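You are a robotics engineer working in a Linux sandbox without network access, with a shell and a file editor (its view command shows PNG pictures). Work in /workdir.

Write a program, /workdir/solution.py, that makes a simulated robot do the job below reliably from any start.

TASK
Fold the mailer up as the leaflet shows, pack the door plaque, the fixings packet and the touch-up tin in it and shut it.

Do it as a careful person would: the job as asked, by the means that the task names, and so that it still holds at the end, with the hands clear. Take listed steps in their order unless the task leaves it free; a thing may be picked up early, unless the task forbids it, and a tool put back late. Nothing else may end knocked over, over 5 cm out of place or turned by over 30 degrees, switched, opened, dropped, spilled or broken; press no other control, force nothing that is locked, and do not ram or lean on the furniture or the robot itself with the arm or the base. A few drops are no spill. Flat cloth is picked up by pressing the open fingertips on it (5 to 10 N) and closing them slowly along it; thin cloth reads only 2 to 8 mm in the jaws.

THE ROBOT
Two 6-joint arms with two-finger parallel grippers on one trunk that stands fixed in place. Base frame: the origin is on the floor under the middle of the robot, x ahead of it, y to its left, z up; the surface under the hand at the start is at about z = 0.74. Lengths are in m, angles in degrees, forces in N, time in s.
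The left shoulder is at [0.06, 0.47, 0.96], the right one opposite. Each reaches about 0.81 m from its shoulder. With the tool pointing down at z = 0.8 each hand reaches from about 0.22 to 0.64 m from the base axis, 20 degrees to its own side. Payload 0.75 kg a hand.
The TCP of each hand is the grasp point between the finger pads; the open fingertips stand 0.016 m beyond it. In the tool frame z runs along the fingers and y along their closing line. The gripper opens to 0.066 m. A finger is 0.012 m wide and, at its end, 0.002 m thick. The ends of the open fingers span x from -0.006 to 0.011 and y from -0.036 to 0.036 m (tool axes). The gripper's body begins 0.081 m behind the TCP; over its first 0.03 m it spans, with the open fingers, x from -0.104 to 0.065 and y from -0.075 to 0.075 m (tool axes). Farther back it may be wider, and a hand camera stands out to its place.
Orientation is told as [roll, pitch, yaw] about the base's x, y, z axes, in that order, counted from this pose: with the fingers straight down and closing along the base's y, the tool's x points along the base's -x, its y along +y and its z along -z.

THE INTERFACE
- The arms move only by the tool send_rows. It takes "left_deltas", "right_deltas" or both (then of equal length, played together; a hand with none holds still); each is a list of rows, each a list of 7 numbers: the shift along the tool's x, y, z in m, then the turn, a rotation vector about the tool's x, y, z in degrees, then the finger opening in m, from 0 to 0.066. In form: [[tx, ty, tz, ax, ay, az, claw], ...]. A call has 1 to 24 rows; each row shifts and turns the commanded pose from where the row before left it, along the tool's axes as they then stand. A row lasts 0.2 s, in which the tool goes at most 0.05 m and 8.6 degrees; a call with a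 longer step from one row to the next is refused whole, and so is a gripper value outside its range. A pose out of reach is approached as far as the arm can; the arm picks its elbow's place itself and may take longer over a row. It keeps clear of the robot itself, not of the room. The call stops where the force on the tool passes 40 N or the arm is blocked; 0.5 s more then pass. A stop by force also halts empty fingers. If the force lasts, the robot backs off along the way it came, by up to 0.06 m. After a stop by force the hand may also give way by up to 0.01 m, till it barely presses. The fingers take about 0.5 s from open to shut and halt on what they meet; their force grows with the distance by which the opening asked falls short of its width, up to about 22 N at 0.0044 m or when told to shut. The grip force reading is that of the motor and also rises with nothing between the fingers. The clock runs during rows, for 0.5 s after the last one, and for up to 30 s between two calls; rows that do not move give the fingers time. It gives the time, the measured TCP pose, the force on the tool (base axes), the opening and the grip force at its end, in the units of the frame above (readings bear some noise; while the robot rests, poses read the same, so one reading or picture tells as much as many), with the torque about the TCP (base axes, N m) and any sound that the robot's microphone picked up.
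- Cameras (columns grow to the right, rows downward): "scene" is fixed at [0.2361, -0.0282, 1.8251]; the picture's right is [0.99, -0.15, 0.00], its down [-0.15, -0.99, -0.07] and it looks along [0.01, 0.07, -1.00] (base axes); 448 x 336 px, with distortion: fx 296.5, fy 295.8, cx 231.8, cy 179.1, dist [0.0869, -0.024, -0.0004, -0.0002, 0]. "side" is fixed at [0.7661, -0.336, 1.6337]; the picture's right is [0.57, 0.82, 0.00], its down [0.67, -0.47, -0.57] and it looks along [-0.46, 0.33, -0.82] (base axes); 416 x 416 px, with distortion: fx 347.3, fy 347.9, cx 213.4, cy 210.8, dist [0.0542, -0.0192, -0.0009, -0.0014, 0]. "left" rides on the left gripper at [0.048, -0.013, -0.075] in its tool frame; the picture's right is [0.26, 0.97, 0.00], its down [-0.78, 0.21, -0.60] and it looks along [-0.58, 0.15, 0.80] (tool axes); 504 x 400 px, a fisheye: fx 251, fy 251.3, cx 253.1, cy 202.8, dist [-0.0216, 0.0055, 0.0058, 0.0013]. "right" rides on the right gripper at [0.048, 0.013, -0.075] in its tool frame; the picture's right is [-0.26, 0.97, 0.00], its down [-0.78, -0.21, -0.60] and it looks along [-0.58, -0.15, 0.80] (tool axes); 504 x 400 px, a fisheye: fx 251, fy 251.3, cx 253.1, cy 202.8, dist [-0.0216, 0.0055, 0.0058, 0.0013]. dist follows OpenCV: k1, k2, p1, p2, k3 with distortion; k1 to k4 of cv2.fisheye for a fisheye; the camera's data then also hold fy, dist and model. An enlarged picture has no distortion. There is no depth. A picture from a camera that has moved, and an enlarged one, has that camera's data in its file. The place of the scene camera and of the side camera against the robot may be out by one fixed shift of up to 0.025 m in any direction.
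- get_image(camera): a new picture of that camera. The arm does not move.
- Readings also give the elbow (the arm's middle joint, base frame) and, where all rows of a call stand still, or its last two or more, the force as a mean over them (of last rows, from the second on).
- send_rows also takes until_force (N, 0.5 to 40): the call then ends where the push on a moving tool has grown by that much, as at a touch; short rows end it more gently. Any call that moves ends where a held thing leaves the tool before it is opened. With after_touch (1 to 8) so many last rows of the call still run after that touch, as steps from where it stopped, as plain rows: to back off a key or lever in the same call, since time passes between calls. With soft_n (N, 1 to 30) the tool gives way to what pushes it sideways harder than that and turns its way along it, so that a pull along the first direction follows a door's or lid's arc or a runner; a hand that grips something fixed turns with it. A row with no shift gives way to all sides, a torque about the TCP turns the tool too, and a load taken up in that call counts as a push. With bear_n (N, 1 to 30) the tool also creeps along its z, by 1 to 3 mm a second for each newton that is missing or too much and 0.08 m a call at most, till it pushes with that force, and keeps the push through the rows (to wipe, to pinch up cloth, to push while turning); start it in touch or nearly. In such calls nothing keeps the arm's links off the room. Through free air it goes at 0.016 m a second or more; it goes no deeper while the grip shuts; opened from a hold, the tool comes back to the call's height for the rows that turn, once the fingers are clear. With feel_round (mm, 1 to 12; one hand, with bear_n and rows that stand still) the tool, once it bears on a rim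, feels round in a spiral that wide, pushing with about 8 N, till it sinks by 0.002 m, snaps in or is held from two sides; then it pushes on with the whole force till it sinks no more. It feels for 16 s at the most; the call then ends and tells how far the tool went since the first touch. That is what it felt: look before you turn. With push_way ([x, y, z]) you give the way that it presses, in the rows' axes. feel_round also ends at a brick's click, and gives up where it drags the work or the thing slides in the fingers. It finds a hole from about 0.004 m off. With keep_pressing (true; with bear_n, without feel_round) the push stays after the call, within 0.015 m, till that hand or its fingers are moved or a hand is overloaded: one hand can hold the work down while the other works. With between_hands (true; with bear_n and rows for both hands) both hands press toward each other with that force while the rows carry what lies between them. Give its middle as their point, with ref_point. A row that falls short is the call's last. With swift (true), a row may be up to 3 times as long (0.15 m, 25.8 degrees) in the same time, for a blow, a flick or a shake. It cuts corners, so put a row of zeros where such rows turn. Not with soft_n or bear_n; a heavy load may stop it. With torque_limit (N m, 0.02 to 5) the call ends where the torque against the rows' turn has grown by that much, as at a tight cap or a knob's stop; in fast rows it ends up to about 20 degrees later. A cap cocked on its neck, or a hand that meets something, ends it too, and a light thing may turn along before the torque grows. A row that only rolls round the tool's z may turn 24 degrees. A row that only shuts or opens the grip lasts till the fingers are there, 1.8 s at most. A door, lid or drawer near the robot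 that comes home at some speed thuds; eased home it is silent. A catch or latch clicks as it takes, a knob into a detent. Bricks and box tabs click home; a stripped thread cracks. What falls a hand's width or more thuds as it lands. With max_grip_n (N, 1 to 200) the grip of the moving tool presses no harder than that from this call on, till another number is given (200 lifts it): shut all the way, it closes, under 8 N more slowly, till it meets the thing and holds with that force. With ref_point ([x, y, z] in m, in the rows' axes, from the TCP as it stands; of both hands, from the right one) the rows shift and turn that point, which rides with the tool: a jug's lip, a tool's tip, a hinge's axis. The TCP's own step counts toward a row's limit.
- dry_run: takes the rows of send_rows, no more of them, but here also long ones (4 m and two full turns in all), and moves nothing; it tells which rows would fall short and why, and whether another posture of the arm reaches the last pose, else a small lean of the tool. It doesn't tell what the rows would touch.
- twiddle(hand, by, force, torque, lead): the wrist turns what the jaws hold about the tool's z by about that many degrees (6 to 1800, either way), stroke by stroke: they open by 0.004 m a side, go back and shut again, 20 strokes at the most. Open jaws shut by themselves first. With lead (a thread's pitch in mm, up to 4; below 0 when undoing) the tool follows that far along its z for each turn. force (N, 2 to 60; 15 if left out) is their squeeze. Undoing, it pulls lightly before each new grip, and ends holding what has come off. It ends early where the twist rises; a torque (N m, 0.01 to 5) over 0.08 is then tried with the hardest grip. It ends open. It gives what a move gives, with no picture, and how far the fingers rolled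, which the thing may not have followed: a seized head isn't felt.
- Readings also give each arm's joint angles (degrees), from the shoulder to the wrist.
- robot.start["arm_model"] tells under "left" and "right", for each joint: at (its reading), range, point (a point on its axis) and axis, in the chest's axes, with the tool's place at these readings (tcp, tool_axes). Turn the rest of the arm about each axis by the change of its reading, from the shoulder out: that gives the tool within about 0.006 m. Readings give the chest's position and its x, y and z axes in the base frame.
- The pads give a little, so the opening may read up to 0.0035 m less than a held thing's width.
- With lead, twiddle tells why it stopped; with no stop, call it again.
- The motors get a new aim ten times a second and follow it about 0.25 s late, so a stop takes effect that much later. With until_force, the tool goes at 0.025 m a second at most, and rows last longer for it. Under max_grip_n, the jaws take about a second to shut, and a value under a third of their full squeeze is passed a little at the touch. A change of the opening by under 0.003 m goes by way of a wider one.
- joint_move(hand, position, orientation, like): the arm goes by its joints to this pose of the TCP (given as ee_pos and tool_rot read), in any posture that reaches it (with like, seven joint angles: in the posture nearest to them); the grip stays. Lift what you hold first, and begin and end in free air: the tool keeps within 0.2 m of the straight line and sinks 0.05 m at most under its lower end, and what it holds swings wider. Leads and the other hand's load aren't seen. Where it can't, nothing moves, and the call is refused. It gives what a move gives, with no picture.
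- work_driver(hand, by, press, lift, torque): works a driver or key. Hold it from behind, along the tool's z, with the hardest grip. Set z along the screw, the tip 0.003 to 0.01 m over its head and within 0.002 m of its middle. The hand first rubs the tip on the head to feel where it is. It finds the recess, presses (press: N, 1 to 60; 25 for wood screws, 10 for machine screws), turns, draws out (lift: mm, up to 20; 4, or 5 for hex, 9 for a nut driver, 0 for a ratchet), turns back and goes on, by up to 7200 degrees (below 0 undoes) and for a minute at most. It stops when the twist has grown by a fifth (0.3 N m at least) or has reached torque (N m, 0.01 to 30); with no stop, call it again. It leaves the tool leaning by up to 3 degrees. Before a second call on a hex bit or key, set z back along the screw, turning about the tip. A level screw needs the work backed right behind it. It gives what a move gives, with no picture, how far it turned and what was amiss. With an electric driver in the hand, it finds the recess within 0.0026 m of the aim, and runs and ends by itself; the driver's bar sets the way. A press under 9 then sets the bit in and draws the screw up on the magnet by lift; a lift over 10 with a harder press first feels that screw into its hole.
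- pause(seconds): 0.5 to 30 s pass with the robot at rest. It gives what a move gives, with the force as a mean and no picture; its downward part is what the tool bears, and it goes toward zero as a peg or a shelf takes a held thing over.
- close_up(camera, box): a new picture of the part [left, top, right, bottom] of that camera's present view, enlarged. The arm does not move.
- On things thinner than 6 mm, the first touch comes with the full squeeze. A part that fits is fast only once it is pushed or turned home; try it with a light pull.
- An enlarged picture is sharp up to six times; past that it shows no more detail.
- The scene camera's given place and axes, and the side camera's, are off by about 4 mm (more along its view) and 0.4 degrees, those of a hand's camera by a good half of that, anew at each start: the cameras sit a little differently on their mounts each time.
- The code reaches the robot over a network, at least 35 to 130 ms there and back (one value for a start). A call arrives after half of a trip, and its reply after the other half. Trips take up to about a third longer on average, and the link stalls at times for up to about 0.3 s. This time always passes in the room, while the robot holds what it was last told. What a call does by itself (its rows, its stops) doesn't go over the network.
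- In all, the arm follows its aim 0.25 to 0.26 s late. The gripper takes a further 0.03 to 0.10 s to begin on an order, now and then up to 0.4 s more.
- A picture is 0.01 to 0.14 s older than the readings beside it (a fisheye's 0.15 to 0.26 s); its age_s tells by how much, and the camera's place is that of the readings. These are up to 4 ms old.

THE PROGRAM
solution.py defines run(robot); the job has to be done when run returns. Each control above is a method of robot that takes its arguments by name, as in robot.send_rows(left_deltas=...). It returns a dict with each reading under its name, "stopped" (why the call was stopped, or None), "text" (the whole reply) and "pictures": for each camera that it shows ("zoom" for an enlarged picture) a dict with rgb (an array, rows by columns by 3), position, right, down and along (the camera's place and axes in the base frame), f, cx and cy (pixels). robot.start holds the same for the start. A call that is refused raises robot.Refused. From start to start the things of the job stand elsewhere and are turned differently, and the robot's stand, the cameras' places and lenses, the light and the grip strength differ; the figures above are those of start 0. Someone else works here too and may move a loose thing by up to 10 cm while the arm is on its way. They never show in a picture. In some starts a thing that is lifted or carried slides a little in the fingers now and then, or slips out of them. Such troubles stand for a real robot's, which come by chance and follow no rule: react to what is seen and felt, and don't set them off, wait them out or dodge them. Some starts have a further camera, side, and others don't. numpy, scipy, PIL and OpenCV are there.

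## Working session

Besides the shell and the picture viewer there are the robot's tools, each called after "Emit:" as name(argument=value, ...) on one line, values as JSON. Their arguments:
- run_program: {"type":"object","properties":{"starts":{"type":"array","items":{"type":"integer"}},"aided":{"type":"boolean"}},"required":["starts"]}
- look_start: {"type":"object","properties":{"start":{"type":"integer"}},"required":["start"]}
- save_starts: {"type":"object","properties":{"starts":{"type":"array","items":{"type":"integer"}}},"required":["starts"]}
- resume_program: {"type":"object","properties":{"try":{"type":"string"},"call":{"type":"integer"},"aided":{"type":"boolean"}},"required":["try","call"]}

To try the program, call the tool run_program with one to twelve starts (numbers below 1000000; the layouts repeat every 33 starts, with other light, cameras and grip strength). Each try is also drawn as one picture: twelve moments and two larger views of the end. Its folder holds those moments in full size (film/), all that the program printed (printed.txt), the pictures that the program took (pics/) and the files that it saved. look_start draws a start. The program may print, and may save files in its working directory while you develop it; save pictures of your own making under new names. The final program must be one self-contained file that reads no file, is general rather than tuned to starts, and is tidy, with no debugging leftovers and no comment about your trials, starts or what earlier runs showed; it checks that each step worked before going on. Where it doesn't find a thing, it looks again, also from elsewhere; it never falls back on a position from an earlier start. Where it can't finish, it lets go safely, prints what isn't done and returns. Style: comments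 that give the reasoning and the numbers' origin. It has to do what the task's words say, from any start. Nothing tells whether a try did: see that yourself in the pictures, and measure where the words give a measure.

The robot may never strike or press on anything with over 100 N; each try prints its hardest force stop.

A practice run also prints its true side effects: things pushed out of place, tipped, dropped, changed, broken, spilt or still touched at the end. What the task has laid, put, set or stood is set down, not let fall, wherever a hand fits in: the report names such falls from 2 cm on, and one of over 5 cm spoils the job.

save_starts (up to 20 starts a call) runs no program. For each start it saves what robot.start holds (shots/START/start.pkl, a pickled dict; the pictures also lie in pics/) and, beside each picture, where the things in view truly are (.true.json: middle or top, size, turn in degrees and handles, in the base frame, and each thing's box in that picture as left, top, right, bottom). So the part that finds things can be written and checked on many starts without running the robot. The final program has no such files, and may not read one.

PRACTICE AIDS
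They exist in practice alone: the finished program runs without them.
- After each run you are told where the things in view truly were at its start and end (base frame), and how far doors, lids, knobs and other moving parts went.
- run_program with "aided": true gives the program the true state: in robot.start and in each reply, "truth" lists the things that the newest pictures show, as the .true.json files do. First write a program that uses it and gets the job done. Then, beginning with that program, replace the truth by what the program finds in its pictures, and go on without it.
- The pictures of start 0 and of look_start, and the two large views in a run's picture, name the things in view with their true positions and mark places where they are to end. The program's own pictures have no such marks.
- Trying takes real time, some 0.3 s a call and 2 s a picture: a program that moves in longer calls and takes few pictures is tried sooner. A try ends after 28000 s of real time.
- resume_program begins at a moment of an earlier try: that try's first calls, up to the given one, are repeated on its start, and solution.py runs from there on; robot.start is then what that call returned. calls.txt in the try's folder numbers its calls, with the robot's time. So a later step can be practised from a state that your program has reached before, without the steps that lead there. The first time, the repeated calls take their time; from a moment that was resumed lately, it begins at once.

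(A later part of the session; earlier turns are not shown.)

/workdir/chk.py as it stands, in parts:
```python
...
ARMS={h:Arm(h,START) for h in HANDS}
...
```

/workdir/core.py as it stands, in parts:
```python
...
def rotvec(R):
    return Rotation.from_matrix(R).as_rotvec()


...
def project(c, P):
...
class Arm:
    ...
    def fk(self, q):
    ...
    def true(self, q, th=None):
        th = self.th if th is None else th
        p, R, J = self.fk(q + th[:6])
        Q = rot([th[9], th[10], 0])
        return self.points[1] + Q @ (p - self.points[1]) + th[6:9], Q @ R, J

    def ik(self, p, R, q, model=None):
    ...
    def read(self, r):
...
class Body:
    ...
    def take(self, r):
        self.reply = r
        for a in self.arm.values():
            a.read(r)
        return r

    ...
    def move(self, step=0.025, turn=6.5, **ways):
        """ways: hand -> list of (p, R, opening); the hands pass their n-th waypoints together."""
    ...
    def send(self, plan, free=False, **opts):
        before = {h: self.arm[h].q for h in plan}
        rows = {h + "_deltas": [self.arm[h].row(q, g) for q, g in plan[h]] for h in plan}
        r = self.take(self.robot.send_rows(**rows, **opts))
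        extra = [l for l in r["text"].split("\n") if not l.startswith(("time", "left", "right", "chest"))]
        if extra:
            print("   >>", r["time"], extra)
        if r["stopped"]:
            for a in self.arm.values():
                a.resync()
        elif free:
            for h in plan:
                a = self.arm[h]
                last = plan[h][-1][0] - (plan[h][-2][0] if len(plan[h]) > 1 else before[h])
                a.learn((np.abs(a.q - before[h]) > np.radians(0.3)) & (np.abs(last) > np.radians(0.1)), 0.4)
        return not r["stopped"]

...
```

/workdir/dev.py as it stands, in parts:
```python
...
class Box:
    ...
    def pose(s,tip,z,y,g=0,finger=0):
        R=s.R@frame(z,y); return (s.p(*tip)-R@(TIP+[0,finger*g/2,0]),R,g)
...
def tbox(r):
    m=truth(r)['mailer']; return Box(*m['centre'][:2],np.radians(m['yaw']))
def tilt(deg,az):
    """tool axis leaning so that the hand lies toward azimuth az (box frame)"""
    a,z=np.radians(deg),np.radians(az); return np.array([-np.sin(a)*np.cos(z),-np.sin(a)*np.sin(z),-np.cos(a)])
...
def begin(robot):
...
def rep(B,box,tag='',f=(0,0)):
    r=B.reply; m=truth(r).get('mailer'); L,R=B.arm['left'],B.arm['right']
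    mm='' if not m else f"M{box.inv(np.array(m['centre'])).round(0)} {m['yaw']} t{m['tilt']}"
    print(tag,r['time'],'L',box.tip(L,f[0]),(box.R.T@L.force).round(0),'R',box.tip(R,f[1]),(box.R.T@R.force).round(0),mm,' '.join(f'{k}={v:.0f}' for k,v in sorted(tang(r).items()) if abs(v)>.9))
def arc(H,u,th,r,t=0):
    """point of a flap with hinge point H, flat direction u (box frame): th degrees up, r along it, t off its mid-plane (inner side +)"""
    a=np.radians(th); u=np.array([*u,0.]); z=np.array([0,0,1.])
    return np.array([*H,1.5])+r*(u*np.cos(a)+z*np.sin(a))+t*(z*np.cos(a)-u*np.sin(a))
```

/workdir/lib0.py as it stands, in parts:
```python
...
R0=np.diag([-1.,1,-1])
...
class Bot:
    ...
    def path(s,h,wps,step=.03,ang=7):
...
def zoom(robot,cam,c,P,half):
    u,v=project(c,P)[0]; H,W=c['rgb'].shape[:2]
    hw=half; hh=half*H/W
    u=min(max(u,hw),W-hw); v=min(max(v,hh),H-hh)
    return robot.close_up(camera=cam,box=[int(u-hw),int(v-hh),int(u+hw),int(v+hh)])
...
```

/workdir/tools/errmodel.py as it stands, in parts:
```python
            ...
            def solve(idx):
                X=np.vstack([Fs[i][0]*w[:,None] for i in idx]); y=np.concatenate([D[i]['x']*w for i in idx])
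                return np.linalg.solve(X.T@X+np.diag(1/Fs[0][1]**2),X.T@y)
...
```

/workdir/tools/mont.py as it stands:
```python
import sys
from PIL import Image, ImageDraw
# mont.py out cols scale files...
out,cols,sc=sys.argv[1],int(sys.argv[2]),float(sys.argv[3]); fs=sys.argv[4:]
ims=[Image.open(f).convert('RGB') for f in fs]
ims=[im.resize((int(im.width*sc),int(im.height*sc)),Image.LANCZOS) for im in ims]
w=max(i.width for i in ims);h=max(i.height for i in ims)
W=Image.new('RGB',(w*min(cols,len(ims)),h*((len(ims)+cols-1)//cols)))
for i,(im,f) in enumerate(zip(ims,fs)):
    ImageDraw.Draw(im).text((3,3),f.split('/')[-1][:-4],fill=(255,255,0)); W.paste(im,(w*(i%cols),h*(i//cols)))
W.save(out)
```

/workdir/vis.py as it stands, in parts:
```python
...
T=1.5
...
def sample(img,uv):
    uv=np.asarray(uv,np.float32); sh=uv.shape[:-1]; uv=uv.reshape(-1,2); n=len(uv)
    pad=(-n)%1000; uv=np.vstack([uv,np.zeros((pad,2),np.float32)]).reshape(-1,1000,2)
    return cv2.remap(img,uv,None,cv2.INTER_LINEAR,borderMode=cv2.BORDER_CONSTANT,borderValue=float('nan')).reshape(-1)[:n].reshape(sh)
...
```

Emit:
run_program(starts=[27], aided=true)

```text
start 27: the program ran to its end; ended at 79 s after 28 calls; force stops 0; side effects: none; picture: runs/012_start27/film.png
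truly, at the start (base frame, m): mailer middle [0.324, -0.002, 0.741], turned -87.0 degrees; door plaque middle [0.3, 0.336, 0.748], turned 127.0 degrees; mailer inside top [0.328, -0.002, 0.743], turned -87.0 degrees; fixings packet middle [0.381, -0.291, 0.748], turned 132.0 degrees; touch-up tin middle [0.486, -0.314, 0.748], turned -162.0 degrees; mailer left back ear middle [0.403, 0.116, 0.741], turned to 0.0 degrees (shut 90.0, open 0.0); mailer left lid wing middle [0.49, 0.112, 0.741], turned to 0.0 degrees (shut 90.0, open 0.0); mailer left outer wall middle [0.317, 0.124, 0.741], turned to -0.0 degrees (shut 90.0, open 0.0); mailer left wall top middle [0.316, 0.16, 0.741], turned to 0.0 degrees (shut 90.0, open 0.0); mailer back wall middle [0.41, 0.002, 0.741], turned to -0.0 degrees (shut 90.0, open 0.0); mailer left inner wall middle [0.314, 0.195, 0.741], turned to 0.0 degrees (shut 90.0, open 0.0); mailer lid middle [0.495, 0.006, 0.741], turned to -0.0 degrees (shut 90.0, open 0.0); mailer left front ear middle [0.233, 0.107, 0.741], turned to -0.0 degrees (shut 90.0, open 0.0); mailer tuck flap middle [0.576, 0.011, 0.741], turned to -0.0 degrees (shut 90.0, open 0.0); mailer front wall middle [0.238, -0.006, 0.741], turned to 0.0 degrees (shut 90.0, open 0.0); mailer right back ear middle [0.414, -0.111, 0.741], turned to 0.0 degrees (shut 90.0, open 0.0)
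truly, at the end (base frame, m): mailer middle [0.324, -0.002, 0.741], turned -87.0 degrees; door plaque middle [0.3, 0.336, 0.748], turned 127.0 degrees; mailer inside top [0.328, -0.002, 0.743], turned -87.0 degrees; fixings packet middle [0.381, -0.291, 0.748], turned 132.0 degrees; touch-up tin middle [0.486, -0.314, 0.748], turned -162.0 degrees; mailer right front ear middle [0.244, -0.12, 0.741], turned to -0.0 degrees (shut 90.0, open 0.0); mailer right outer wall middle [0.33, -0.128, 0.741], turned to -0.0 degrees (shut 90.0, open 0.0); mailer front wall middle [0.238, -0.006, 0.741], turned to 0.0 degrees (shut 90.0, open 0.0); mailer left wall top middle [0.316, 0.16, 0.741], turned to 0.0 degrees (shut 90.0, open 0.0); mailer right wall top middle [0.332, -0.164, 0.741], turned to 0.0 degrees (shut 90.0, open 0.0); mailer left outer wall middle [0.317, 0.124, 0.741], turned to -0.0 degrees (shut 90.0, open 0.0); mailer left inner wall middle [0.314, 0.195, 0.741], turned to 0.0 degrees (shut 90.0, open 0.0); mailer left back ear middle [0.403, 0.116, 0.741], turned to 0.0 degrees (shut 90.0, open 0.0); mailer right inner wall middle [0.334, -0.199, 0.741], turned to 0.0 degrees (shut 90.0, open 0.0); mailer right back ear middle [0.414, -0.111, 0.741], turned to 0.0 degrees (shut 90.0, open 0.0); mailer back wall middle [0.41, 0.002, 0.741], turned to -0.0 degrees (shut 90.0, open 0.0)
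truly, parts that move: mailer left back ear turns from 90 (shut) to 0 (open) degrees: 0 at the start, 0 to 0 on the way, 0 at the end; mailer left lid wing turns from 90 (shut) to 0 (open) degrees: 0 at the start, 0 to 0 on the way, 0 at the end; mailer left outer wall turns from 90 (shut) to 0 (open) degrees: -0 at the start, -0 to -0 on the way, -0 at the end; mailer left wall top turns from 90 (shut) to 0 (open) degrees: 0 at the start, 0 to 0 on the way, 0 at the end; mailer back wall turns from 90 (shut) to 0 (open) degrees: -0 at the start, -0 to -0 on the way, -0 at the end; mailer left inner wall turns from 90 (shut) to 0 (open) degrees: 0 at the start, 0 to 0 on the way, 0 at the end; mailer lid turns from 90 (shut) to 0 (open) degrees: -0 at the start, -0 to -0 on the way, -0 at the end; mailer left front ear turns from 90 (shut) to 0 (open) degrees: -0 at the start, -0 to -0 on the way, -0 at the end
 6.6 L [-4.8 33.6 40.4] [2. 2. 6.] R [  26.8 -123.3   69.1] [-3.  0.  4.] M[0. 0. 1.] -87.0 t0 
down 7.4 L [-5.3 32.6 30.8] [-5. -4.  5.] R [  27.  -123.3   68.9] [-3. -0.  5.] M[0. 0. 1.] -87.0 t0 
in 8.6 L [-5.3 32.6 30.6] [-6. -3.  5.] R [  25.9 -116.    68.5] [13. -5.  2.] M[0. 0. 1.] -87.0 t0 
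20 10.4 L [-5.3 32.7 30.4] [-4. -4.  4.] R [  25.7 -113.1   89.7] [-0. -1. -8.] M[0. 0. 1.] -87.0 t0 
45 12.0 L [-5.5 32.9 30.3] [-4. -4.  4.] R [ 24.5 -97.7 113.9] [ 0. -1. -8.] M[0. 0. 1.] -87.0 t0 
off 13.3 L [-5.5 33.  30.1] [-4. -2.  4.] R [  27.7 -107.7  119.6] [-14.   5.  -4.] M[0. 0. 1.] -87.0 t0 
low 14.5 L [-5.4 33.  29.9] [-3. -3.  4.] R [  64.  -125.2   83.4] [-14.   2.  -5.] M[0. 0. 1.] -87.0 t0 
under 16.1 L [-5.2 33.1 29.6] [-3. -4.  4.] R [ 67.  -90.4  94.9] [-11.   3.  -5.] M[0. 0. 1.] -87.0 t0 
70 17.4 L [-5.2 33.1 29.5] [-3. -3.  4.] R [ 66.2 -71.9 113.5] [ 0. -0. -8.] M[0. 0. 1.] -87.0 t0 
  back 18.6 L [-5.3 33.2 29.3] [-3. -2.  3.] R [ 68.4 -92.2  96.7] [-2. -0.  5.] M[0. 0. 1.] -87.0 t0 
90 20.2 L [-5.4 33.2 29.1] [-3. -3.  4.] R [ 60.5 -57.4 117.2] [ 0.  0. -8.] M[0. 0. 1.] -87.0 t0 
  back 21.4 L [-5.4 33.  29.1] [-4. -3.  3.] R [ 68.1 -78.5 109.2] [-10.   4.  -2.] M[0. 0. 1.] -87.0 t0 
105 23.0 L [-5.4 33.  28.9] [-3. -3.  3.] R [ 64.4 -46.3 113. ] [12. -5.  1.] M[0. 0. 1.] -87.0 t0 
  back 24.2 L [-5.4 33.  28.7] [-2. -2.  3.] R [ 67.6 -69.6 113.2] [-14.   6.  -6.] M[0. 0. 1.] -87.0 t0 
  wait 39.8 L [-5.8 32.9 27. ] [-2. -1.  3.] R [ 69.4 -70.5 114.9] [-6.  2. -5.] M[0. 0. 1.] -87.0 t0 
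120 41.4 L [-5.8 32.8 26.9] [-3. -2.  2.] R [ 65.5 -34.8 108.7] [11. -6.  2.] M[0. 0. 1.] -87.0 t0 
  back 42.5 L [-5.8 32.8 26.8] [-1. -3.  2.] R [ 67.5 -57.8 114.6] [-14.   5.  -6.] M[0. 0. 1.] -87.0 t0 
free 45.4 L [-150.    36.   160.9] [11. 12. -4.] R [ 68.  -58.2 114.7] [-10.   4.  -5.] M[0. 0. 1.] -87.0 t0 
135 47.0 L [-151.4   35.6  160.1] [10. 11. -4.] R [ 65.  -22.8 104.5] [12. -6.  2.] M[0. 0. 1.] -87.0 t0 
  back 48.6 L [-151.9   35.6  160.2] [10. 10. -4.] R [ 67.6 -57.9 120.8] [-13.   5.  -6.] M[0. 0. 1.] -87.0 t0 
  wait 79.2 L [-153.    34.7  163.9] [ 2.  4. -3.] R [ 69.  -59.2 124.1] [-5.  1. -3.] M[0. 0. 1.] -87.0 t0
```

```bash
cd /workdir; head -8 runs/012*/printed.txt | cut -c1-900; head -5 runs/012*/calls.txt | cut -c1-300; python3 tools/mont.py view/a.png 2 1.5 runs/012*/pics/00[3-4]_s*.png; ls runs/012*/pics
```

```text
 6.6 L [-4.8 33.6 40.4] [2. 2. 6.] R [  26.8 -123.3   69.1] [-3.  0.  4.] M[0. 0. 1.] -87.0 t0 
down 7.4 L [-5.3 32.6 30.8] [-5. -4.  5.] R [  27.  -123.3   68.9] [-3. -0.  5.] M[0. 0. 1.] -87.0 t0 
in 8.6 L [-5.3 32.6 30.6] [-6. -3.  5.] R [  25.9 -116.    68.5] [13. -5.  2.] M[0. 0. 1.] -87.0 t0 
20 10.4 L [-5.3 32.7 30.4] [-4. -4.  4.] R [  25.7 -113.1   89.7] [-0. -1. -8.] M[0. 0. 1.] -87.0 t0 
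45 12.0 L [-5.5 32.9 30.3] [-4. -4.  4.] R [ 24.5 -97.7 113.9] [ 0. -1. -8.] M[0. 0. 1.] -87.0 t0 
off 13.3 L [-5.5 33.  30.1] [-4. -2.  4.] R [  27.7 -107.7  119.6] [-14.   5.  -4.] M[0. 0. 1.] -87.0 t0 
low 14.5 L [-5.4 33.  29.9] [-3. -3.  4.] R [  64.  -125.2   83.4] [-14.   2.  -5.] M[0. 0. 1.] -87.0 t0 
under 16.1 L [-5.2 33.1 29.6] [-3. -4.  4.] R [ 67.  -90.4  94.9] [-11.   3.  -5.] M[0. 0. 1.] -87.0 t0 
1 1.4 s send_rows
2 5.5 s send_rows
3 5.6 s get_image
4 5.6 s get_image
5 6.6 s send_rows
000_left.json
000_left.png
000_right.json
000_right.png
000_scene.json
000_scene.png
000_side.json
000_side.png
004_scene.json
004_scene.png
005_side.json
005_side.png
012_zoom.json
012_zoom.png
028_zoom.json
028_zoom.png
035_scene.json
035_scene.png
```

```bash
cd /workdir; python3 tools/mont.py view/a.png 2 1.5 runs/012*/pics/00[4-5]_s*.png; wc runs/012*/printed.txt; grep -n ">>" runs/012*/printed.txt
```

```text
  21  467 2177 runs/012_start27/printed.txt
```

View /workdir/view/a.png

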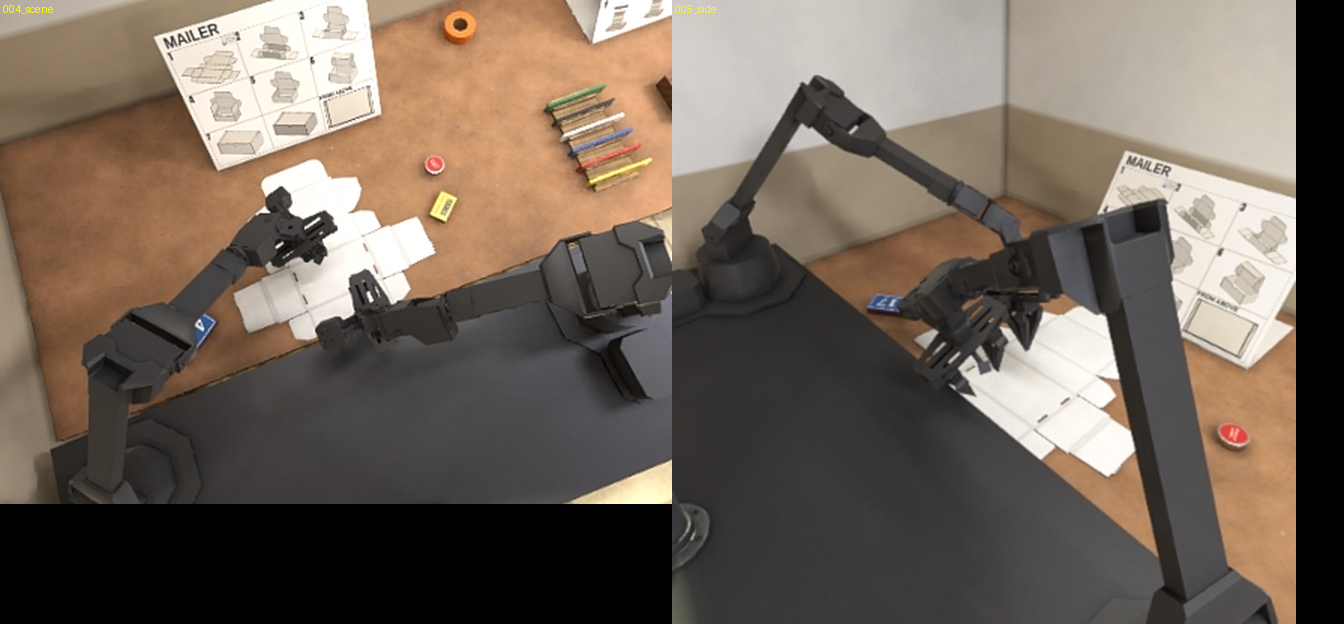

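```bash
cd /workdir; cat > /tmp/t.py <<'EOF'
import sys; sys.path.insert(0,'/workdir'); sys.path.insert(0,'/workdir/tools')
from dev import *
import glob
# stand edge: for each camera, x of the dark boundary on planes z -> line in (x,z)
for n in range(0,33):
    S=pickle.load(open(f'/workdir/shots/{n}/start.pkl','rb'))['pictures']
    if 'side' not in S: continue
    L=[]
    for cam in('scene','side'):
        c=S[cam]; I=cv2.GaussianBlur(c['rgb'][...,0].astype(np.float32),(0,0),.7)
        xs=np.arange(-.1,.4,.001); ys=np.arange(-.25,.25,.01)
        X,Y=np.meshgrid(xs,ys); P=np.stack([X.ravel(),Y.ravel(),np.full(X.size,.74)],1)
        V=np.nanmedian(sample(I,project(c,P).reshape(*X.shape,2)),0); d=np.nan_to_num(V[6:]-V[:-6]); i=np.argmax(d>.5*d.max()); i+=np.argmax(d[i:i+10])
        L.append((xs[i+3],c['position'][0],c['position'][2]))
    # point (x,z) on both rays
    A=np.array([[1,-(cx-x)/(cz-.74)] for x,cx,cz in L]); b=np.array([x for x,_,_ in L])
    print(n,np.round(L,3).tolist(),np.linalg.solve(A,b).round(3)*1000)
EOF
python3 /tmp/t.py 2>/dev/null
```

```text
0 [[0.195, 0.236, 1.825], [0.165, 0.766, 1.634]] [197.  47.]
1 [[0.302, 0.25, 1.715], [0.194, 0.144, 1.549]] [   948. -12135.]
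2 [[0.206, 0.03, 2.049], [0.206, 0.599, 1.452]] [206.  -0.]
3 [[0.184, 0.242, 1.719], [0.206, 0.616, 1.337]] [182. -35.]
4 [[0.163, 0.271, 1.75], [0.164, 0.65, 1.345]] [163.  -1.]
5 [[0.185, 0.039, 1.759], [0.179, 0.656, 1.573]] [184.   8.]
6 [[0.204, 0.395, 2.166], [0.231, -0.537, 1.988]] [209.  36.]
7 [[0.192, 0.022, 1.678], [0.168, 0.711, 1.529]] [187.  28.]
8 [[0.189, 0.229, 1.784], [0.191, 0.139, 1.359]] [190.  16.]
9 [[0.179, 0.073, 1.656], [0.188, 0.085, 1.538]] [104. 652.]
10 [[0.2, -0.117, 2.093], [0.208, -0.15, 1.489]] [192.  33.]
11 [[0.203, -0.006, 2.039], [0.217, -0.37, 1.962]] [196.  44.]
12 [[0.193, 0.234, 1.757], [0.2, -0.261, 2.146]] [194.  19.]
13 [[0.171, 0.141, 1.765], [0.175, 0.641, 1.339]] [171.  -5.]
14 [[0.177, 0.196, 1.781], [0.167, 0.232, 1.332]] [179. 109.]
15 [[0.188, 0.187, 1.792], [0.218, -0.169, 1.799]] [188.  82.]
16 [[0.196, 0.201, 1.745], [0.271, 0.737, 1.574]] [ 195. -135.]
17 [[0.174, 0.099, 1.705], [0.189, -0.14, 2.174]] [166.  99.]
18 [[0.185, 0.111, 1.751], [0.189, 0.298, 1.926]] [187. -24.]
19 [[0.189, 0.157, 1.786], [0.217, -0.277, 1.821]] [187.  66.]
20 [[0.203, 0.091, 1.769], [0.198, 0.22, 1.641]] [199.  38.]
21 [[0.199, 0.224, 1.785], [0.173, 0.203, 1.454]] [ 232. 1399.]
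22 [[0.196, 0.26, 1.684], [0.19, -0.148, 2.092]] [195. -19.]
23 [[0.182, 0.005, 2.057], [0.189, -0.018, 1.794]] [167. 114.]
24 [[0.204, 0.056, 2.056], [0.223, -0.108, 1.37]] [199.  46.]
25 [[0.183, 0.135, 1.761], [0.213, -0.215, 1.822]] [179.  86.]
26 [[0.192, -0.047, 2.031], [0.201, -0.22, 2.161]] [177.  81.]
27 [[0.206, 0.086, 1.738], [0.234, -0.169, 1.364]] [200.  53.]
28 [[0.19, 0.192, 1.714], [0.153, 0.72, 1.428]] [190.  45.]
29 [[0.199, 0.066, 1.774], [0.226, -0.426, 2.093]] [189.  76.]
30 [[0.189, 0.047, 2.055], [0.194, 0.699, 1.765]] [190.  -8.]
31 [[0.201, 0.017, 2.117], [0.22, -0.438, 2.006]] [194.  49.]
32 [[0.19, -0.112, 2.076], [0.207, 0.12, 1.581]] [ 221. -139.]
```

```bash
cd /workdir; cat > solution.py <<'EOF'
import sys; sys.path.insert(0,'/workdir')
from dev import *
import copy
def dry(B,**ways):
    rows={}
    for h,(p,R,g) in ways.items():
        a=B.arm[h]; q=a.ik(p,R,a.goal_q); p1,R1,_=a.fk(q); p0,R0=a.aim
        rows[h+'_deltas']=[[*map(float,R0.T@(p1-p0)),*map(float,np.degrees(rotvec(R0.T@R1))),float(g)]]
    t=time.time(); r=B.robot.dry_run(**rows); return r['text'],time.time()-t
def run(robot):
    B,box=begin(robot)
    box=Box(.35,0,-np.pi/2)
    R=lambda x,z,l,g=.05:box.pose((25,x-350,z),tilt(l,-90),[0,-1,0],g,1)
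    B.move(right=[R(260,100,20)])
    for l in(20,0):
      for x in(200,220,240,260,280):
        print(l,x,dry(B,right=R(x,0,l)))
    r=robot.send_rows(right_deltas=[[0,.02,0,0,0,0,.05]]*4+[[0,0,.015,0,0,0,.05]]*4); print(r['text'],r['stopped'],[k for k in r])
    robot.get_image(camera='right')
EOF
```

```text
(no output)
```

Emit:
run_program(starts=[27], aided=true)

```text
start 27: the program ran to its end; ended at 7 s after 14 calls; force stops 0; side effects: none; picture: runs/013_start27/film.png
truly, at the start (base frame, m): mailer middle [0.324, -0.002, 0.741], turned -87.0 degrees; door plaque middle [0.3, 0.336, 0.748], turned 127.0 degrees; mailer inside top [0.328, -0.002, 0.743], turned -87.0 degrees; fixings packet middle [0.381, -0.291, 0.748], turned 132.0 degrees; touch-up tin middle [0.486, -0.314, 0.748], turned -162.0 degrees; mailer left back ear middle [0.403, 0.116, 0.741], turned to 0.0 degrees (shut 90.0, open 0.0); mailer left lid wing middle [0.49, 0.112, 0.741], turned to 0.0 degrees (shut 90.0, open 0.0); mailer left outer wall middle [0.317, 0.124, 0.741], turned to -0.0 degrees (shut 90.0, open 0.0); mailer left wall top middle [0.316, 0.16, 0.741], turned to 0.0 degrees (shut 90.0, open 0.0); mailer back wall middle [0.41, 0.002, 0.741], turned to -0.0 degrees (shut 90.0, open 0.0); mailer left inner wall middle [0.314, 0.195, 0.741], turned to 0.0 degrees (shut 90.0, open 0.0); mailer lid middle [0.495, 0.006, 0.741], turned to -0.0 degrees (shut 90.0, open 0.0); mailer left front ear middle [0.233, 0.107, 0.741], turned to -0.0 degrees (shut 90.0, open 0.0); mailer tuck flap middle [0.576, 0.011, 0.741], turned to -0.0 degrees (shut 90.0, open 0.0); mailer front wall middle [0.238, -0.006, 0.741], turned to 0.0 degrees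 (shut 90.0, open 0.0); mailer right back ear middle [0.414, -0.111, 0.741], turned to 0.0 degrees (shut 90.0, open 0.0)
truly, at the end (base frame, m): mailer middle [0.324, -0.002, 0.741], turned -87.0 degrees; door plaque middle [0.3, 0.336, 0.748], turned 127.0 degrees; mailer inside top [0.328, -0.002, 0.743], turned -87.0 degrees; fixings packet middle [0.381, -0.291, 0.748], turned 132.0 degrees; touch-up tin middle [0.486, -0.314, 0.748], turned -162.0 degrees; mailer front wall middle [0.238, -0.006, 0.741], turned to 0.0 degrees (shut 90.0, open 0.0); mailer right front ear middle [0.244, -0.12, 0.741], turned to -0.0 degrees (shut 90.0, open 0.0); mailer left front ear middle [0.233, 0.107, 0.741], turned to -0.0 degrees (shut 90.0, open 0.0); mailer right outer wall middle [0.33, -0.128, 0.741], turned to -0.0 degrees (shut 90.0, open 0.0); mailer left outer wall middle [0.317, 0.124, 0.741], turned to -0.0 degrees (shut 90.0, open 0.0); mailer right wall top middle [0.332, -0.164, 0.741], turned to 0.0 degrees (shut 90.0, open 0.0); mailer back wall middle [0.41, 0.002, 0.741], turned to -0.0 degrees (shut 90.0, open 0.0); mailer left wall top middle [0.316, 0.16, 0.741], turned to 0.0 degrees (shut 90.0, open 0.0); mailer right inner wall middle [0.334, -0.199, 0.741], turned to 0.0 degrees (shut 90.0, open 0.0); mailer right back ear middle [0.414, -0.111, 0.741], turned to 0.0 degrees (shut 90.0, open 0.0); mailer left back ear middle [0.403, 0.116, 0.741], turned to 0.0 degrees (shut 90.0, open 0.0)
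truly, parts that move: mailer left back ear turns from 90 (shut) to 0 (open) degrees: 0 at the start, 0 to 0 on the way, 0 at the end; mailer left lid wing turns from 90 (shut) to 0 (open) degrees: 0 at the start, 0 to 0 on the way, 0 at the end; mailer left outer wall turns from 90 (shut) to 0 (open) degrees: -0 at the start, -0 to -0 on the way, -0 at the end; mailer left wall top turns from 90 (shut) to 0 (open) degrees: 0 at the start, 0 to 0 on the way, 0 at the end; mailer back wall turns from 90 (shut) to 0 (open) degrees: -0 at the start, -0 to -0 on the way, -0 at the end; mailer left inner wall turns from 90 (shut) to 0 (open) degrees: 0 at the start, 0 to 0 on the way, 0 at the end; mailer lid turns from 90 (shut) to 0 (open) degrees: -0 at the start, -0 to -0 on the way, -0 at the end; mailer left front ear turns from 90 (shut) to 0 (open) degrees: -0 at the start, -0 to -0 on the way, -0 at the end
 tool turned by [0.0, 15.0, 0.0] degrees about the base axes)", 0.28389620780944824)
20 260 ("right hand would fall short: row 1 (row 1: the arm would meet the robot's body; short by 0.006 m and 0.0 degrees; no clear posture reaches the last pose from here; it does with the tool turned by [-10.0, 10.0, -4.0] degrees about the base axes)", 0.25673961639404297)
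20 280 ('every row is in reach', 0.2522265911102295)
0 200 ("right hand would fall short: row 1 (row 1: the arm would meet the robot's body; short by 0.013 m and 2.0 degrees; no clear posture reaches the last pose from here; it does with the tool turned by [-11.0, 10.0, 0.0] degrees about the base axes)", 0.24116182327270508)
0 220 ("right hand would fall short: row 1 (row 1: the arm would meet the robot's body; short by 0.004 m and 1.0 degrees; no clear posture reaches the last pose from here; it does with the tool turned by [-11.0, 10.0, 0.0] degrees about the base axes)", 0.27049803733825684)
0 240 ('every row is in reach', 0.21175837516784668)
0 260 ('every row is in reach', 0.27495598793029785)
0 280 ('every row is in reach', 0.22179961204528809)
time: 7.2
left_ee_pos: [0.3285, 0.2518, 1.0019]
left_tool_rot: [-0.4, -0.2, -0.1]
left_wrist_force: [9.3, -8.2, 1.3]
left_torque: [0.26, 0.15, 0.07]
left_opening: 0.0662
left_gripper_force: 0.1
left_joint angles: [39.0, -1.7, 0.0, 103.2, 0.2, 78.1, 38.8]
left_elbow: [0.0973, 0.4353, 1.2654]
right_ee_pos: [0.214, -0.0191, 0.8395]
right_tool_rot: [-22.0, 0.8, 92.0]
right_wrist_force: [3.2, 10.7, 4.0]
right_torque: [-0.36, 0.29, -0.16]
right_opening: 0.0494
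right_gripper_force: 0.0
right_joint angles: [80.0, 30.9, 0.0, 91.8, -26.4, 56.2, 2.5]
right_elbow: [0.0985, -0.2693, 1.1877]
right hand out of reach, approached as far as the arm can: row 4 (row 4: the arm would meet the robot's body; short by 0.006 m and 0.0 degrees)
right joints allow a turn about the tool's z of: [0.0, 0.0]
chest position: [-0.0, -0.0, 0.9602]
chest axes: [[1.0, 0.0, 0.0], [0.0, 1.0, 0.0], [0.0, 0.0, 1.0]] None ['stopped', 'text', 'time', 'left_ee_pos', 'left_tool_rot', 'left_wrist_force', 'left_torque', 'left_opening', 'left_gripper_force', 'left_joint angles', 'left_elbow', 'right_ee_pos', 'right_tool_rot', 'right_wrist_force', 'right_torque', 'right_opening', 'right_gripper_force', 'right_joint angles', 'right_elbow', 'right hand out of reach, approached as far as the arm can', "right joints allow a turn about the tool's z of", 'chest position', 'chest axes', 'truth', 'pictures']
```

```bash
cd /workdir; python3 - <<'EOF'
s=open('core.py').read()
s=s.replace('''        extra = [l for l in r["text"].split("\\n") if not l.startswith(("time", "left", "right", "chest"))]''','''        extra = [l for l in r["text"].split("\\n") if not l.startswith(("time", "left_", "right_", "chest")) and "joints allow" not in l]
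        stopped = r["stopped"] or "out of reach" in r["text"]''')
s=s.replace('''        if r["stopped"]:
            for a''','''        if stopped:
            for a''').replace('return not r["stopped"]','return not stopped')
open('core.py','w').write(s)
EOF
cat > solution.py <<'EOF'
import sys; sys.path.insert(0,'/workdir')
from dev import *
def run(robot):
    B,box=begin(robot); sd=robot.start['pictures']['side']; f=(0,0)
    def both(x,pts,l=32): return {h:[box.pose((s*x,p[1],p[2]),tilt(l,90-90*s),[-1,0,0]) for p in pts] for h,s in(('left',-1),('right',1))}
    A=lambda th,r=186:arc((0,54),(0,1),th,r)
    B.move(**both(90,[(0,240,100),(0,240,30)]),free=True); robot.get_image(camera='scene'); robot.get_image(camera='side')
    B.move(**both(86,[(0,240,8)]),step=.01,free=True); rep(B,box,'',f)
    B.move(**both(84,[(0,240,.5)]),step=.005); rep(B,box,'down',f)
    B.move(**both(75,[(0,240,.5)]),step=.003); rep(B,box,'in',f)
    B.move(**both(75,[A(t) for t in(1,2,3,5,7,10)])); rep(B,box,10,f)
    for a,b in((15,31),(35,61),(65,91),(95,111)):
        B.move(**both(75,[A(t) for t in range(a,b,5)])); rep(B,box,b-1,f)
        if b in(31,111): zoom(robot,'side',sd,box.p(0,60,80),110)
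    B.move(**both(95,[A(110)]),step=.01); rep(B,box,'off',f)
    B.take(robot.pause(seconds=20)); rep(B,box,'  wait',f)
    zoom(robot,'side',sd,box.p(0,60,80),110)
EOF
```

```text
(no output)
```

Emit:
run_program(starts=[27], aided=true)

```text
start 27: the program crashed; ended at 8 s after 6 calls; force stops 0; side effects: none; picture: runs/014_start27/film.png
truly, at the start (base frame, m): mailer middle [0.324, -0.002, 0.741], turned -87.0 degrees; door plaque middle [0.3, 0.336, 0.748], turned 127.0 degrees; mailer inside top [0.328, -0.002, 0.743], turned -87.0 degrees; fixings packet middle [0.381, -0.291, 0.748], turned 132.0 degrees; touch-up tin middle [0.486, -0.314, 0.748], turned -162.0 degrees; mailer left back ear middle [0.403, 0.116, 0.741], turned to 0.0 degrees (shut 90.0, open 0.0); mailer left lid wing middle [0.49, 0.112, 0.741], turned to 0.0 degrees (shut 90.0, open 0.0); mailer left outer wall middle [0.317, 0.124, 0.741], turned to -0.0 degrees (shut 90.0, open 0.0); mailer left wall top middle [0.316, 0.16, 0.741], turned to 0.0 degrees (shut 90.0, open 0.0); mailer back wall middle [0.41, 0.002, 0.741], turned to -0.0 degrees (shut 90.0, open 0.0); mailer left inner wall middle [0.314, 0.195, 0.741], turned to 0.0 degrees (shut 90.0, open 0.0); mailer lid middle [0.495, 0.006, 0.741], turned to -0.0 degrees (shut 90.0, open 0.0); mailer left front ear middle [0.233, 0.107, 0.741], turned to -0.0 degrees (shut 90.0, open 0.0); mailer tuck flap middle [0.576, 0.011, 0.741], turned to -0.0 degrees (shut 90.0, open 0.0); mailer front wall middle [0.238, -0.006, 0.741], turned to 0.0 degrees (shut 90.0, open 0.0); mailer right back ear middle [0.414, -0.111, 0.741], turned to 0.0 degrees (shut 90.0, open 0.0)
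truly, at the end (base frame, m): mailer middle [0.324, -0.002, 0.741], turned -87.0 degrees; door plaque middle [0.3, 0.336, 0.748], turned 127.0 degrees; mailer inside top [0.328, -0.002, 0.743], turned -87.0 degrees; fixings packet middle [0.381, -0.291, 0.748], turned 132.0 degrees; touch-up tin middle [0.486, -0.314, 0.748], turned -162.0 degrees; mailer left lid wing middle [0.49, 0.112, 0.741], turned to 0.0 degrees (shut 90.0, open 0.0); mailer right lid wing middle [0.5, -0.099, 0.741], turned to 0.0 degrees (shut 90.0, open 0.0); mailer tuck flap middle [0.576, 0.011, 0.741], turned to -0.0 degrees (shut 90.0, open 0.0); mailer lid middle [0.495, 0.006, 0.741], turned to -0.0 degrees (shut 90.0, open 0.0); mailer left back ear middle [0.403, 0.116, 0.741], turned to 0.0 degrees (shut 90.0, open 0.0); mailer right back ear middle [0.414, -0.111, 0.741], turned to 0.0 degrees (shut 90.0, open 0.0); mailer back wall middle [0.41, 0.002, 0.741], turned to -0.0 degrees (shut 90.0, open 0.0); mailer leaflet middle [0.756, -0.038, 0.873], turned -90.0 degrees; mailer left outer wall middle [0.317, 0.124, 0.741], turned to -0.0 degrees (shut 90.0, open 0.0); mailer right outer wall middle [0.33, -0.128, 0.741], turned to -0.0 degrees (shut 90.0, open 0.0); mailer left wall top middle [0.316, 0.16, 0.741], turned to 0.0 degrees (shut 90.0, open 0.0)
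truly, parts that move: mailer left back ear turns from 90 (shut) to 0 (open) degrees: 0 at the start, 0 to 0 on the way, 0 at the end; mailer left lid wing turns from 90 (shut) to 0 (open) degrees: 0 at the start, 0 to 0 on the way, 0 at the end; mailer left outer wall turns from 90 (shut) to 0 (open) degrees: -0 at the start, -0 to -0 on the way, -0 at the end; mailer left wall top turns from 90 (shut) to 0 (open) degrees: 0 at the start, 0 to 0 on the way, 0 at the end; mailer back wall turns from 90 (shut) to 0 (open) degrees: -0 at the start, -0 to -0 on the way, -0 at the end; mailer left inner wall turns from 90 (shut) to 0 (open) degrees: 0 at the start, 0 to 0 on the way, 0 at the end; mailer lid turns from 90 (shut) to 0 (open) degrees: -0 at the start, -0 to -0 on the way, -0 at the end; mailer left front ear turns from 90 (shut) to 0 (open) degrees: -0 at the start, -0 to -0 on the way, -0 at the end
 7.0 L [-85.3 238.1   8.3] [-12. -20.   7.] R [ 83.2 241.4  10.6] [ 12. -23.   5.] M[0. 0. 1.] -87.0 t0 
down 8.1 L [-83.  239.5   1.3] [-12. -20.   6.] R [ 83.2 241.    3.3] [ 12. -23.   6.] M[0. 0. 1.] -87.0 t0 
Traceback (most recent call last):
  File "solution.py", line 10, in run
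    B.move(**both(75,[(0,240,.5)]),step=.003); rep(B,box,'in',f)
    ~~~~~~^^^^^^^^^^^^^^^^^^^^^^^^^^^^^^^^^^^
  File "/workdir/core.py", line 214, in move
    raise Trouble(f"the {h} hand cannot reach {np.round(p + dp * k / n, 3)} {q if q is None else np.degrees(q).round()}")
core.Trouble: the right hand cannot reach [ 0.57 -0.08  0.75] [30. 70. 36. 31. 63. 13.]
```

```bash
cd /workdir; cat > /tmp/t.py <<'EOF'
import sys; sys.path.insert(0,'/workdir')
from chk import *
a=ARMS['right']; box=Box(0,0,-np.pi/2)
for lean,az in((0,0),(15,0),(30,0),(30,-45),(30,-90),(20,90),(30,180)):
  for z in(0,150):
    out=[]
    for y in(.1,0,-.08,-.16,-.24):
        q=a.q; best=None
        for x in np.arange(.3,.8,.005):
            p,R,g=box.pose((-y*1000,x*1000,z),tilt(lean,az),[-1,0,0]); q=a.ik(p,R,q)
            if q is None or np.degrees(q[1])>66 or np.degrees(q[2])<20: break
            best=x
        out.append(best and round(best,3))
    print(lean,az,z,np.array(out,float)*1000)
import json,glob
for n in range(33):
    T={}
    for f in glob.glob(f'/workdir/shots/{n}/pics/*.true.json'):
        t=json.load(open(f))
        for x in (t if isinstance(t,list) else t['things']): T[x['name']]=x
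    g=lambda k:(' '.join('%4d'%(v*1000) for v in T[k]['centre'][:2])+' %4d'%T[k]['yaw']) if k in T else ' '*14
    print('%2d'%n,'M',g('mailer'),'| P',g('door plaque'),'| F',g('fixings packet'),'| T',g('touch-up tin'),'| L',g('mailer leaflet'),T.get('mailer leaflet',{}).get('size',''))
EOF
python3 /tmp/t.py
```

```text
0 0 0 [ nan 410. 495. 555. 595.]
0 0 150 [ nan 405. 490. 550. 595.]
15 0 0 [340. 470. 540. 585. 615.]
15 0 150 [340. 470. 540. 585. 615.]
30 0 0 [405. 510. 560. 600. 620.]
30 0 150 [425. 525. 575. 610. 635.]
30 -45 0 [440. 560. 620. 665. 690.]
30 -45 150 [460. 575. 635. 675. 705.]
30 -90 0 [ nan 505. 595. 655. 695.]
30 -90 150 [325. 525. 610. 670. 710.]
20 90 0 [ nan 330. 420. 480. 520.]
20 90 150 [ nan 335. 425. 480. 525.]
30 180 0 [ nan  nan 355. 460. 525.]
30 180 150 [ nan  nan 375. 475. 540.]
 0 M  300   76  -76 | P  421  374   89 | F  468 -234 -146 | T  256 -315   53 | L                
 1 M  383  -50 -109 | P  424  266  150 | F  599 -337   40 | T  461 -292  168 | L                
 2 M  341   -7 -122 | P  405  362  -95 | F  349 -301  -12 | T  465 -303 -112 | L                
 3 M  310  -24  -67 | P  455  358  -46 | F  566 -276  -33 | T  415 -314  -36 | L                
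 4 M  271  -22  -90 | P  577  314   75 | F  375 -393   36 | T  541 -231  -26 | L                
 5 M  265  -21  -77 | P  301  376  155 | F  289 -426 -122 | T  353 -333 -156 | L                
 6 M  322  -33  -63 | P  334  364  -43 | F  528 -239  -66 | T  571 -356  -69 | L                
 7 M  280  -18  -79 | P  461  282    5 | F  263 -335  150 | T  466 -322   -9 | L                
 8 M  289  -30  -78 | P  520  224  157 | F  575 -380  175 | T  463 -189   29 | L                
 9 M  313   31  -60 | P  442  286  -54 | F  285 -203   90 | T  420 -276  -68 | L                
10 M  328 -115  -88 | P  421  436  -98 | F  547 -313  139 | T  393 -452    2 | L                
11 M  345  -19  -53 | P  494  315   75 | F  593 -265 -158 | T  377 -338  -39 | L                
12 M  299  -43 -107 | P  526  261  -25 | F  487 -368   53 | T  381 -275   39 | L                
13 M  296  -59  -70 | P  328  351   98 | F  340 -402  178 | T  418 -345  165 | L                
14 M  278    1  -83 | P  465  377  162 | F  541 -153   17 | T  436 -398   71 | L                
15 M  339   40  -73 | P  372  342 -175 | F  551 -226 -176 | T  285 -321   10 | L                
16 M  334  -74 -113 | P  453  284  144 | F  378 -303   30 | T  542 -332 -131 | L                
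17 M  341  -31  -83 | P  524  259   60 | F  558 -198 -167 | T  342 -340  -84 | L                
18 M  293  -61  -81 | P  530  253 -119 | F  553 -357   67 | T  473 -274 -152 | L                
19 M  327  -17  -81 | P  316  343  -10 | F  513 -400  160 | T  359 -322  -46 | L                
20 M  325   62  -53 | P  357  449 -171 | F  449 -220  122 | T  585 -254  109 | L                
21 M  363  -61  -80 | P  500  388 -175 | F  420 -396 -138 | T  492 -230  -13 | L                
22 M  390  137  -88 | P  461  417  144 | F  317 -137  -17 | T  597  -42  175 | L                
23 M  343   55  -70 | P  423  394  -95 | F  412 -266  -80 | T  584 -224   46 | L                
24 M  306  -56 -101 | P  477  269 -107 | F  535 -277  -35 | T  420 -306 -118 | L                
25 M  281   27  -82 | P  380  452  -97 | F  432 -277 -108 | T  537 -217   80 | L                
26 M  322   36  -66 | P  384  334  120 | F  281 -389   15 | T  369 -292  132 | L                
27 M  324   -2  -87 | P  300  336  127 | F  381 -291  132 | T  486 -314 -162 | L                
28 M  340   17  -53 | P  458  372  145 | F  447 -291 -122 | T  351 -233  139 | L                
29 M  312  -74  -89 | P  319  377  171 | F  433 -427  -67 | T  504 -270   61 | L                
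30 M  356  -12  -80 | P  379  424  151 | F  566 -168 -155 | T  460 -358  175 | L                
31 M  298  -17 -104 | P  433  394 -149 | F  399 -238   16 | T  497 -404  -79 | L                
32 M  313  -57 -106 | P  528  261   44 | F  576 -285 -131 | T  615 -366  178 | L                
```

```bash
cd /workdir; cat >> dev.py <<'EOF'
SG={'left':-1,'right':1}
def mir(v,s): return np.array(v,float)*[s,1,1]
def drag(B,box,to,X=125,dz=-3):
    P=lambda b,z:{h:[b.pose((s*X,0,z),mir(tilt(15,-20),s),[-1,0,0])] for h,s in SG.items()}
    B.move(**P(box,60),free=True); B.move(**P(box,12),free=True); B.move(**P(box,dz),step=.005); rep(B,box,'press')
    n=int(max(np.linalg.norm(to.o-box.o),abs(to.yaw-box.yaw)*.125)/.008)+1
    W=[P(Box(*(box.o+(to.o-box.o)*t)[:2],box.yaw+(to.yaw-box.yaw)*t),dz) for t in np.arange(1,n+1)/n]
    B.move(**{h:[w[h][0] for w in W] for h in SG}); rep(B,to,'dragged')
    B.move(**P(to,12),step=.006); rep(B,to,'up'); B.move(**P(to,60),free=True)
    return tbox(B.reply)
EOF
cat > solution.py <<'EOF'
import sys; sys.path.insert(0,'/workdir')
from dev import *
def run(robot):
    B,box=begin(robot); sd=robot.start['pictures']['side']; f=(0,0)
    box=drag(B,box,Box(.35,.02,np.radians(-75)))
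    box=drag(B,box,Box(.315,0,np.radians(-90)))
    def both(x,pts,l=35): return {h:[box.pose((s*x,p[1],p[2]),mir(tilt(l,-25),s),[-1,0,0]) for p in pts] for h,s in SG.items()}
    A=lambda th,r=182:arc((0,54),(0,1),th,r)
    B.move(**both(90,[(0,236,60),(0,236,30)]),free=True); robot.get_image(camera='scene'); robot.get_image(camera='side')
    B.move(**both(86,[(0,236,8)]),step=.01,free=True); rep(B,box,'',f)
    B.move(**both(84,[(0,236,.5)]),step=.005); rep(B,box,'down',f)
    B.move(**both(75,[(0,236,.5)]),step=.003); rep(B,box,'in',f)
    B.move(**both(75,[A(t) for t in(1,2,3,5,7,10)])); rep(B,box,10,f)
    for a,b in((15,31),(35,61),(65,91),(95,111)):
        B.move(**both(75,[A(t) for t in range(a,b,5)])); rep(B,box,b-1,f)
        if b in(31,111): zoom(robot,'side',sd,box.p(0,60,80),110)
    B.move(**both(95,[A(110)]),step=.01); rep(B,box,'off',f)
    B.take(robot.pause(seconds=20)); rep(B,box,'  wait',f)
    zoom(robot,'side',sd,box.p(0,60,80),110)
EOF
```

```text
(no output)
```

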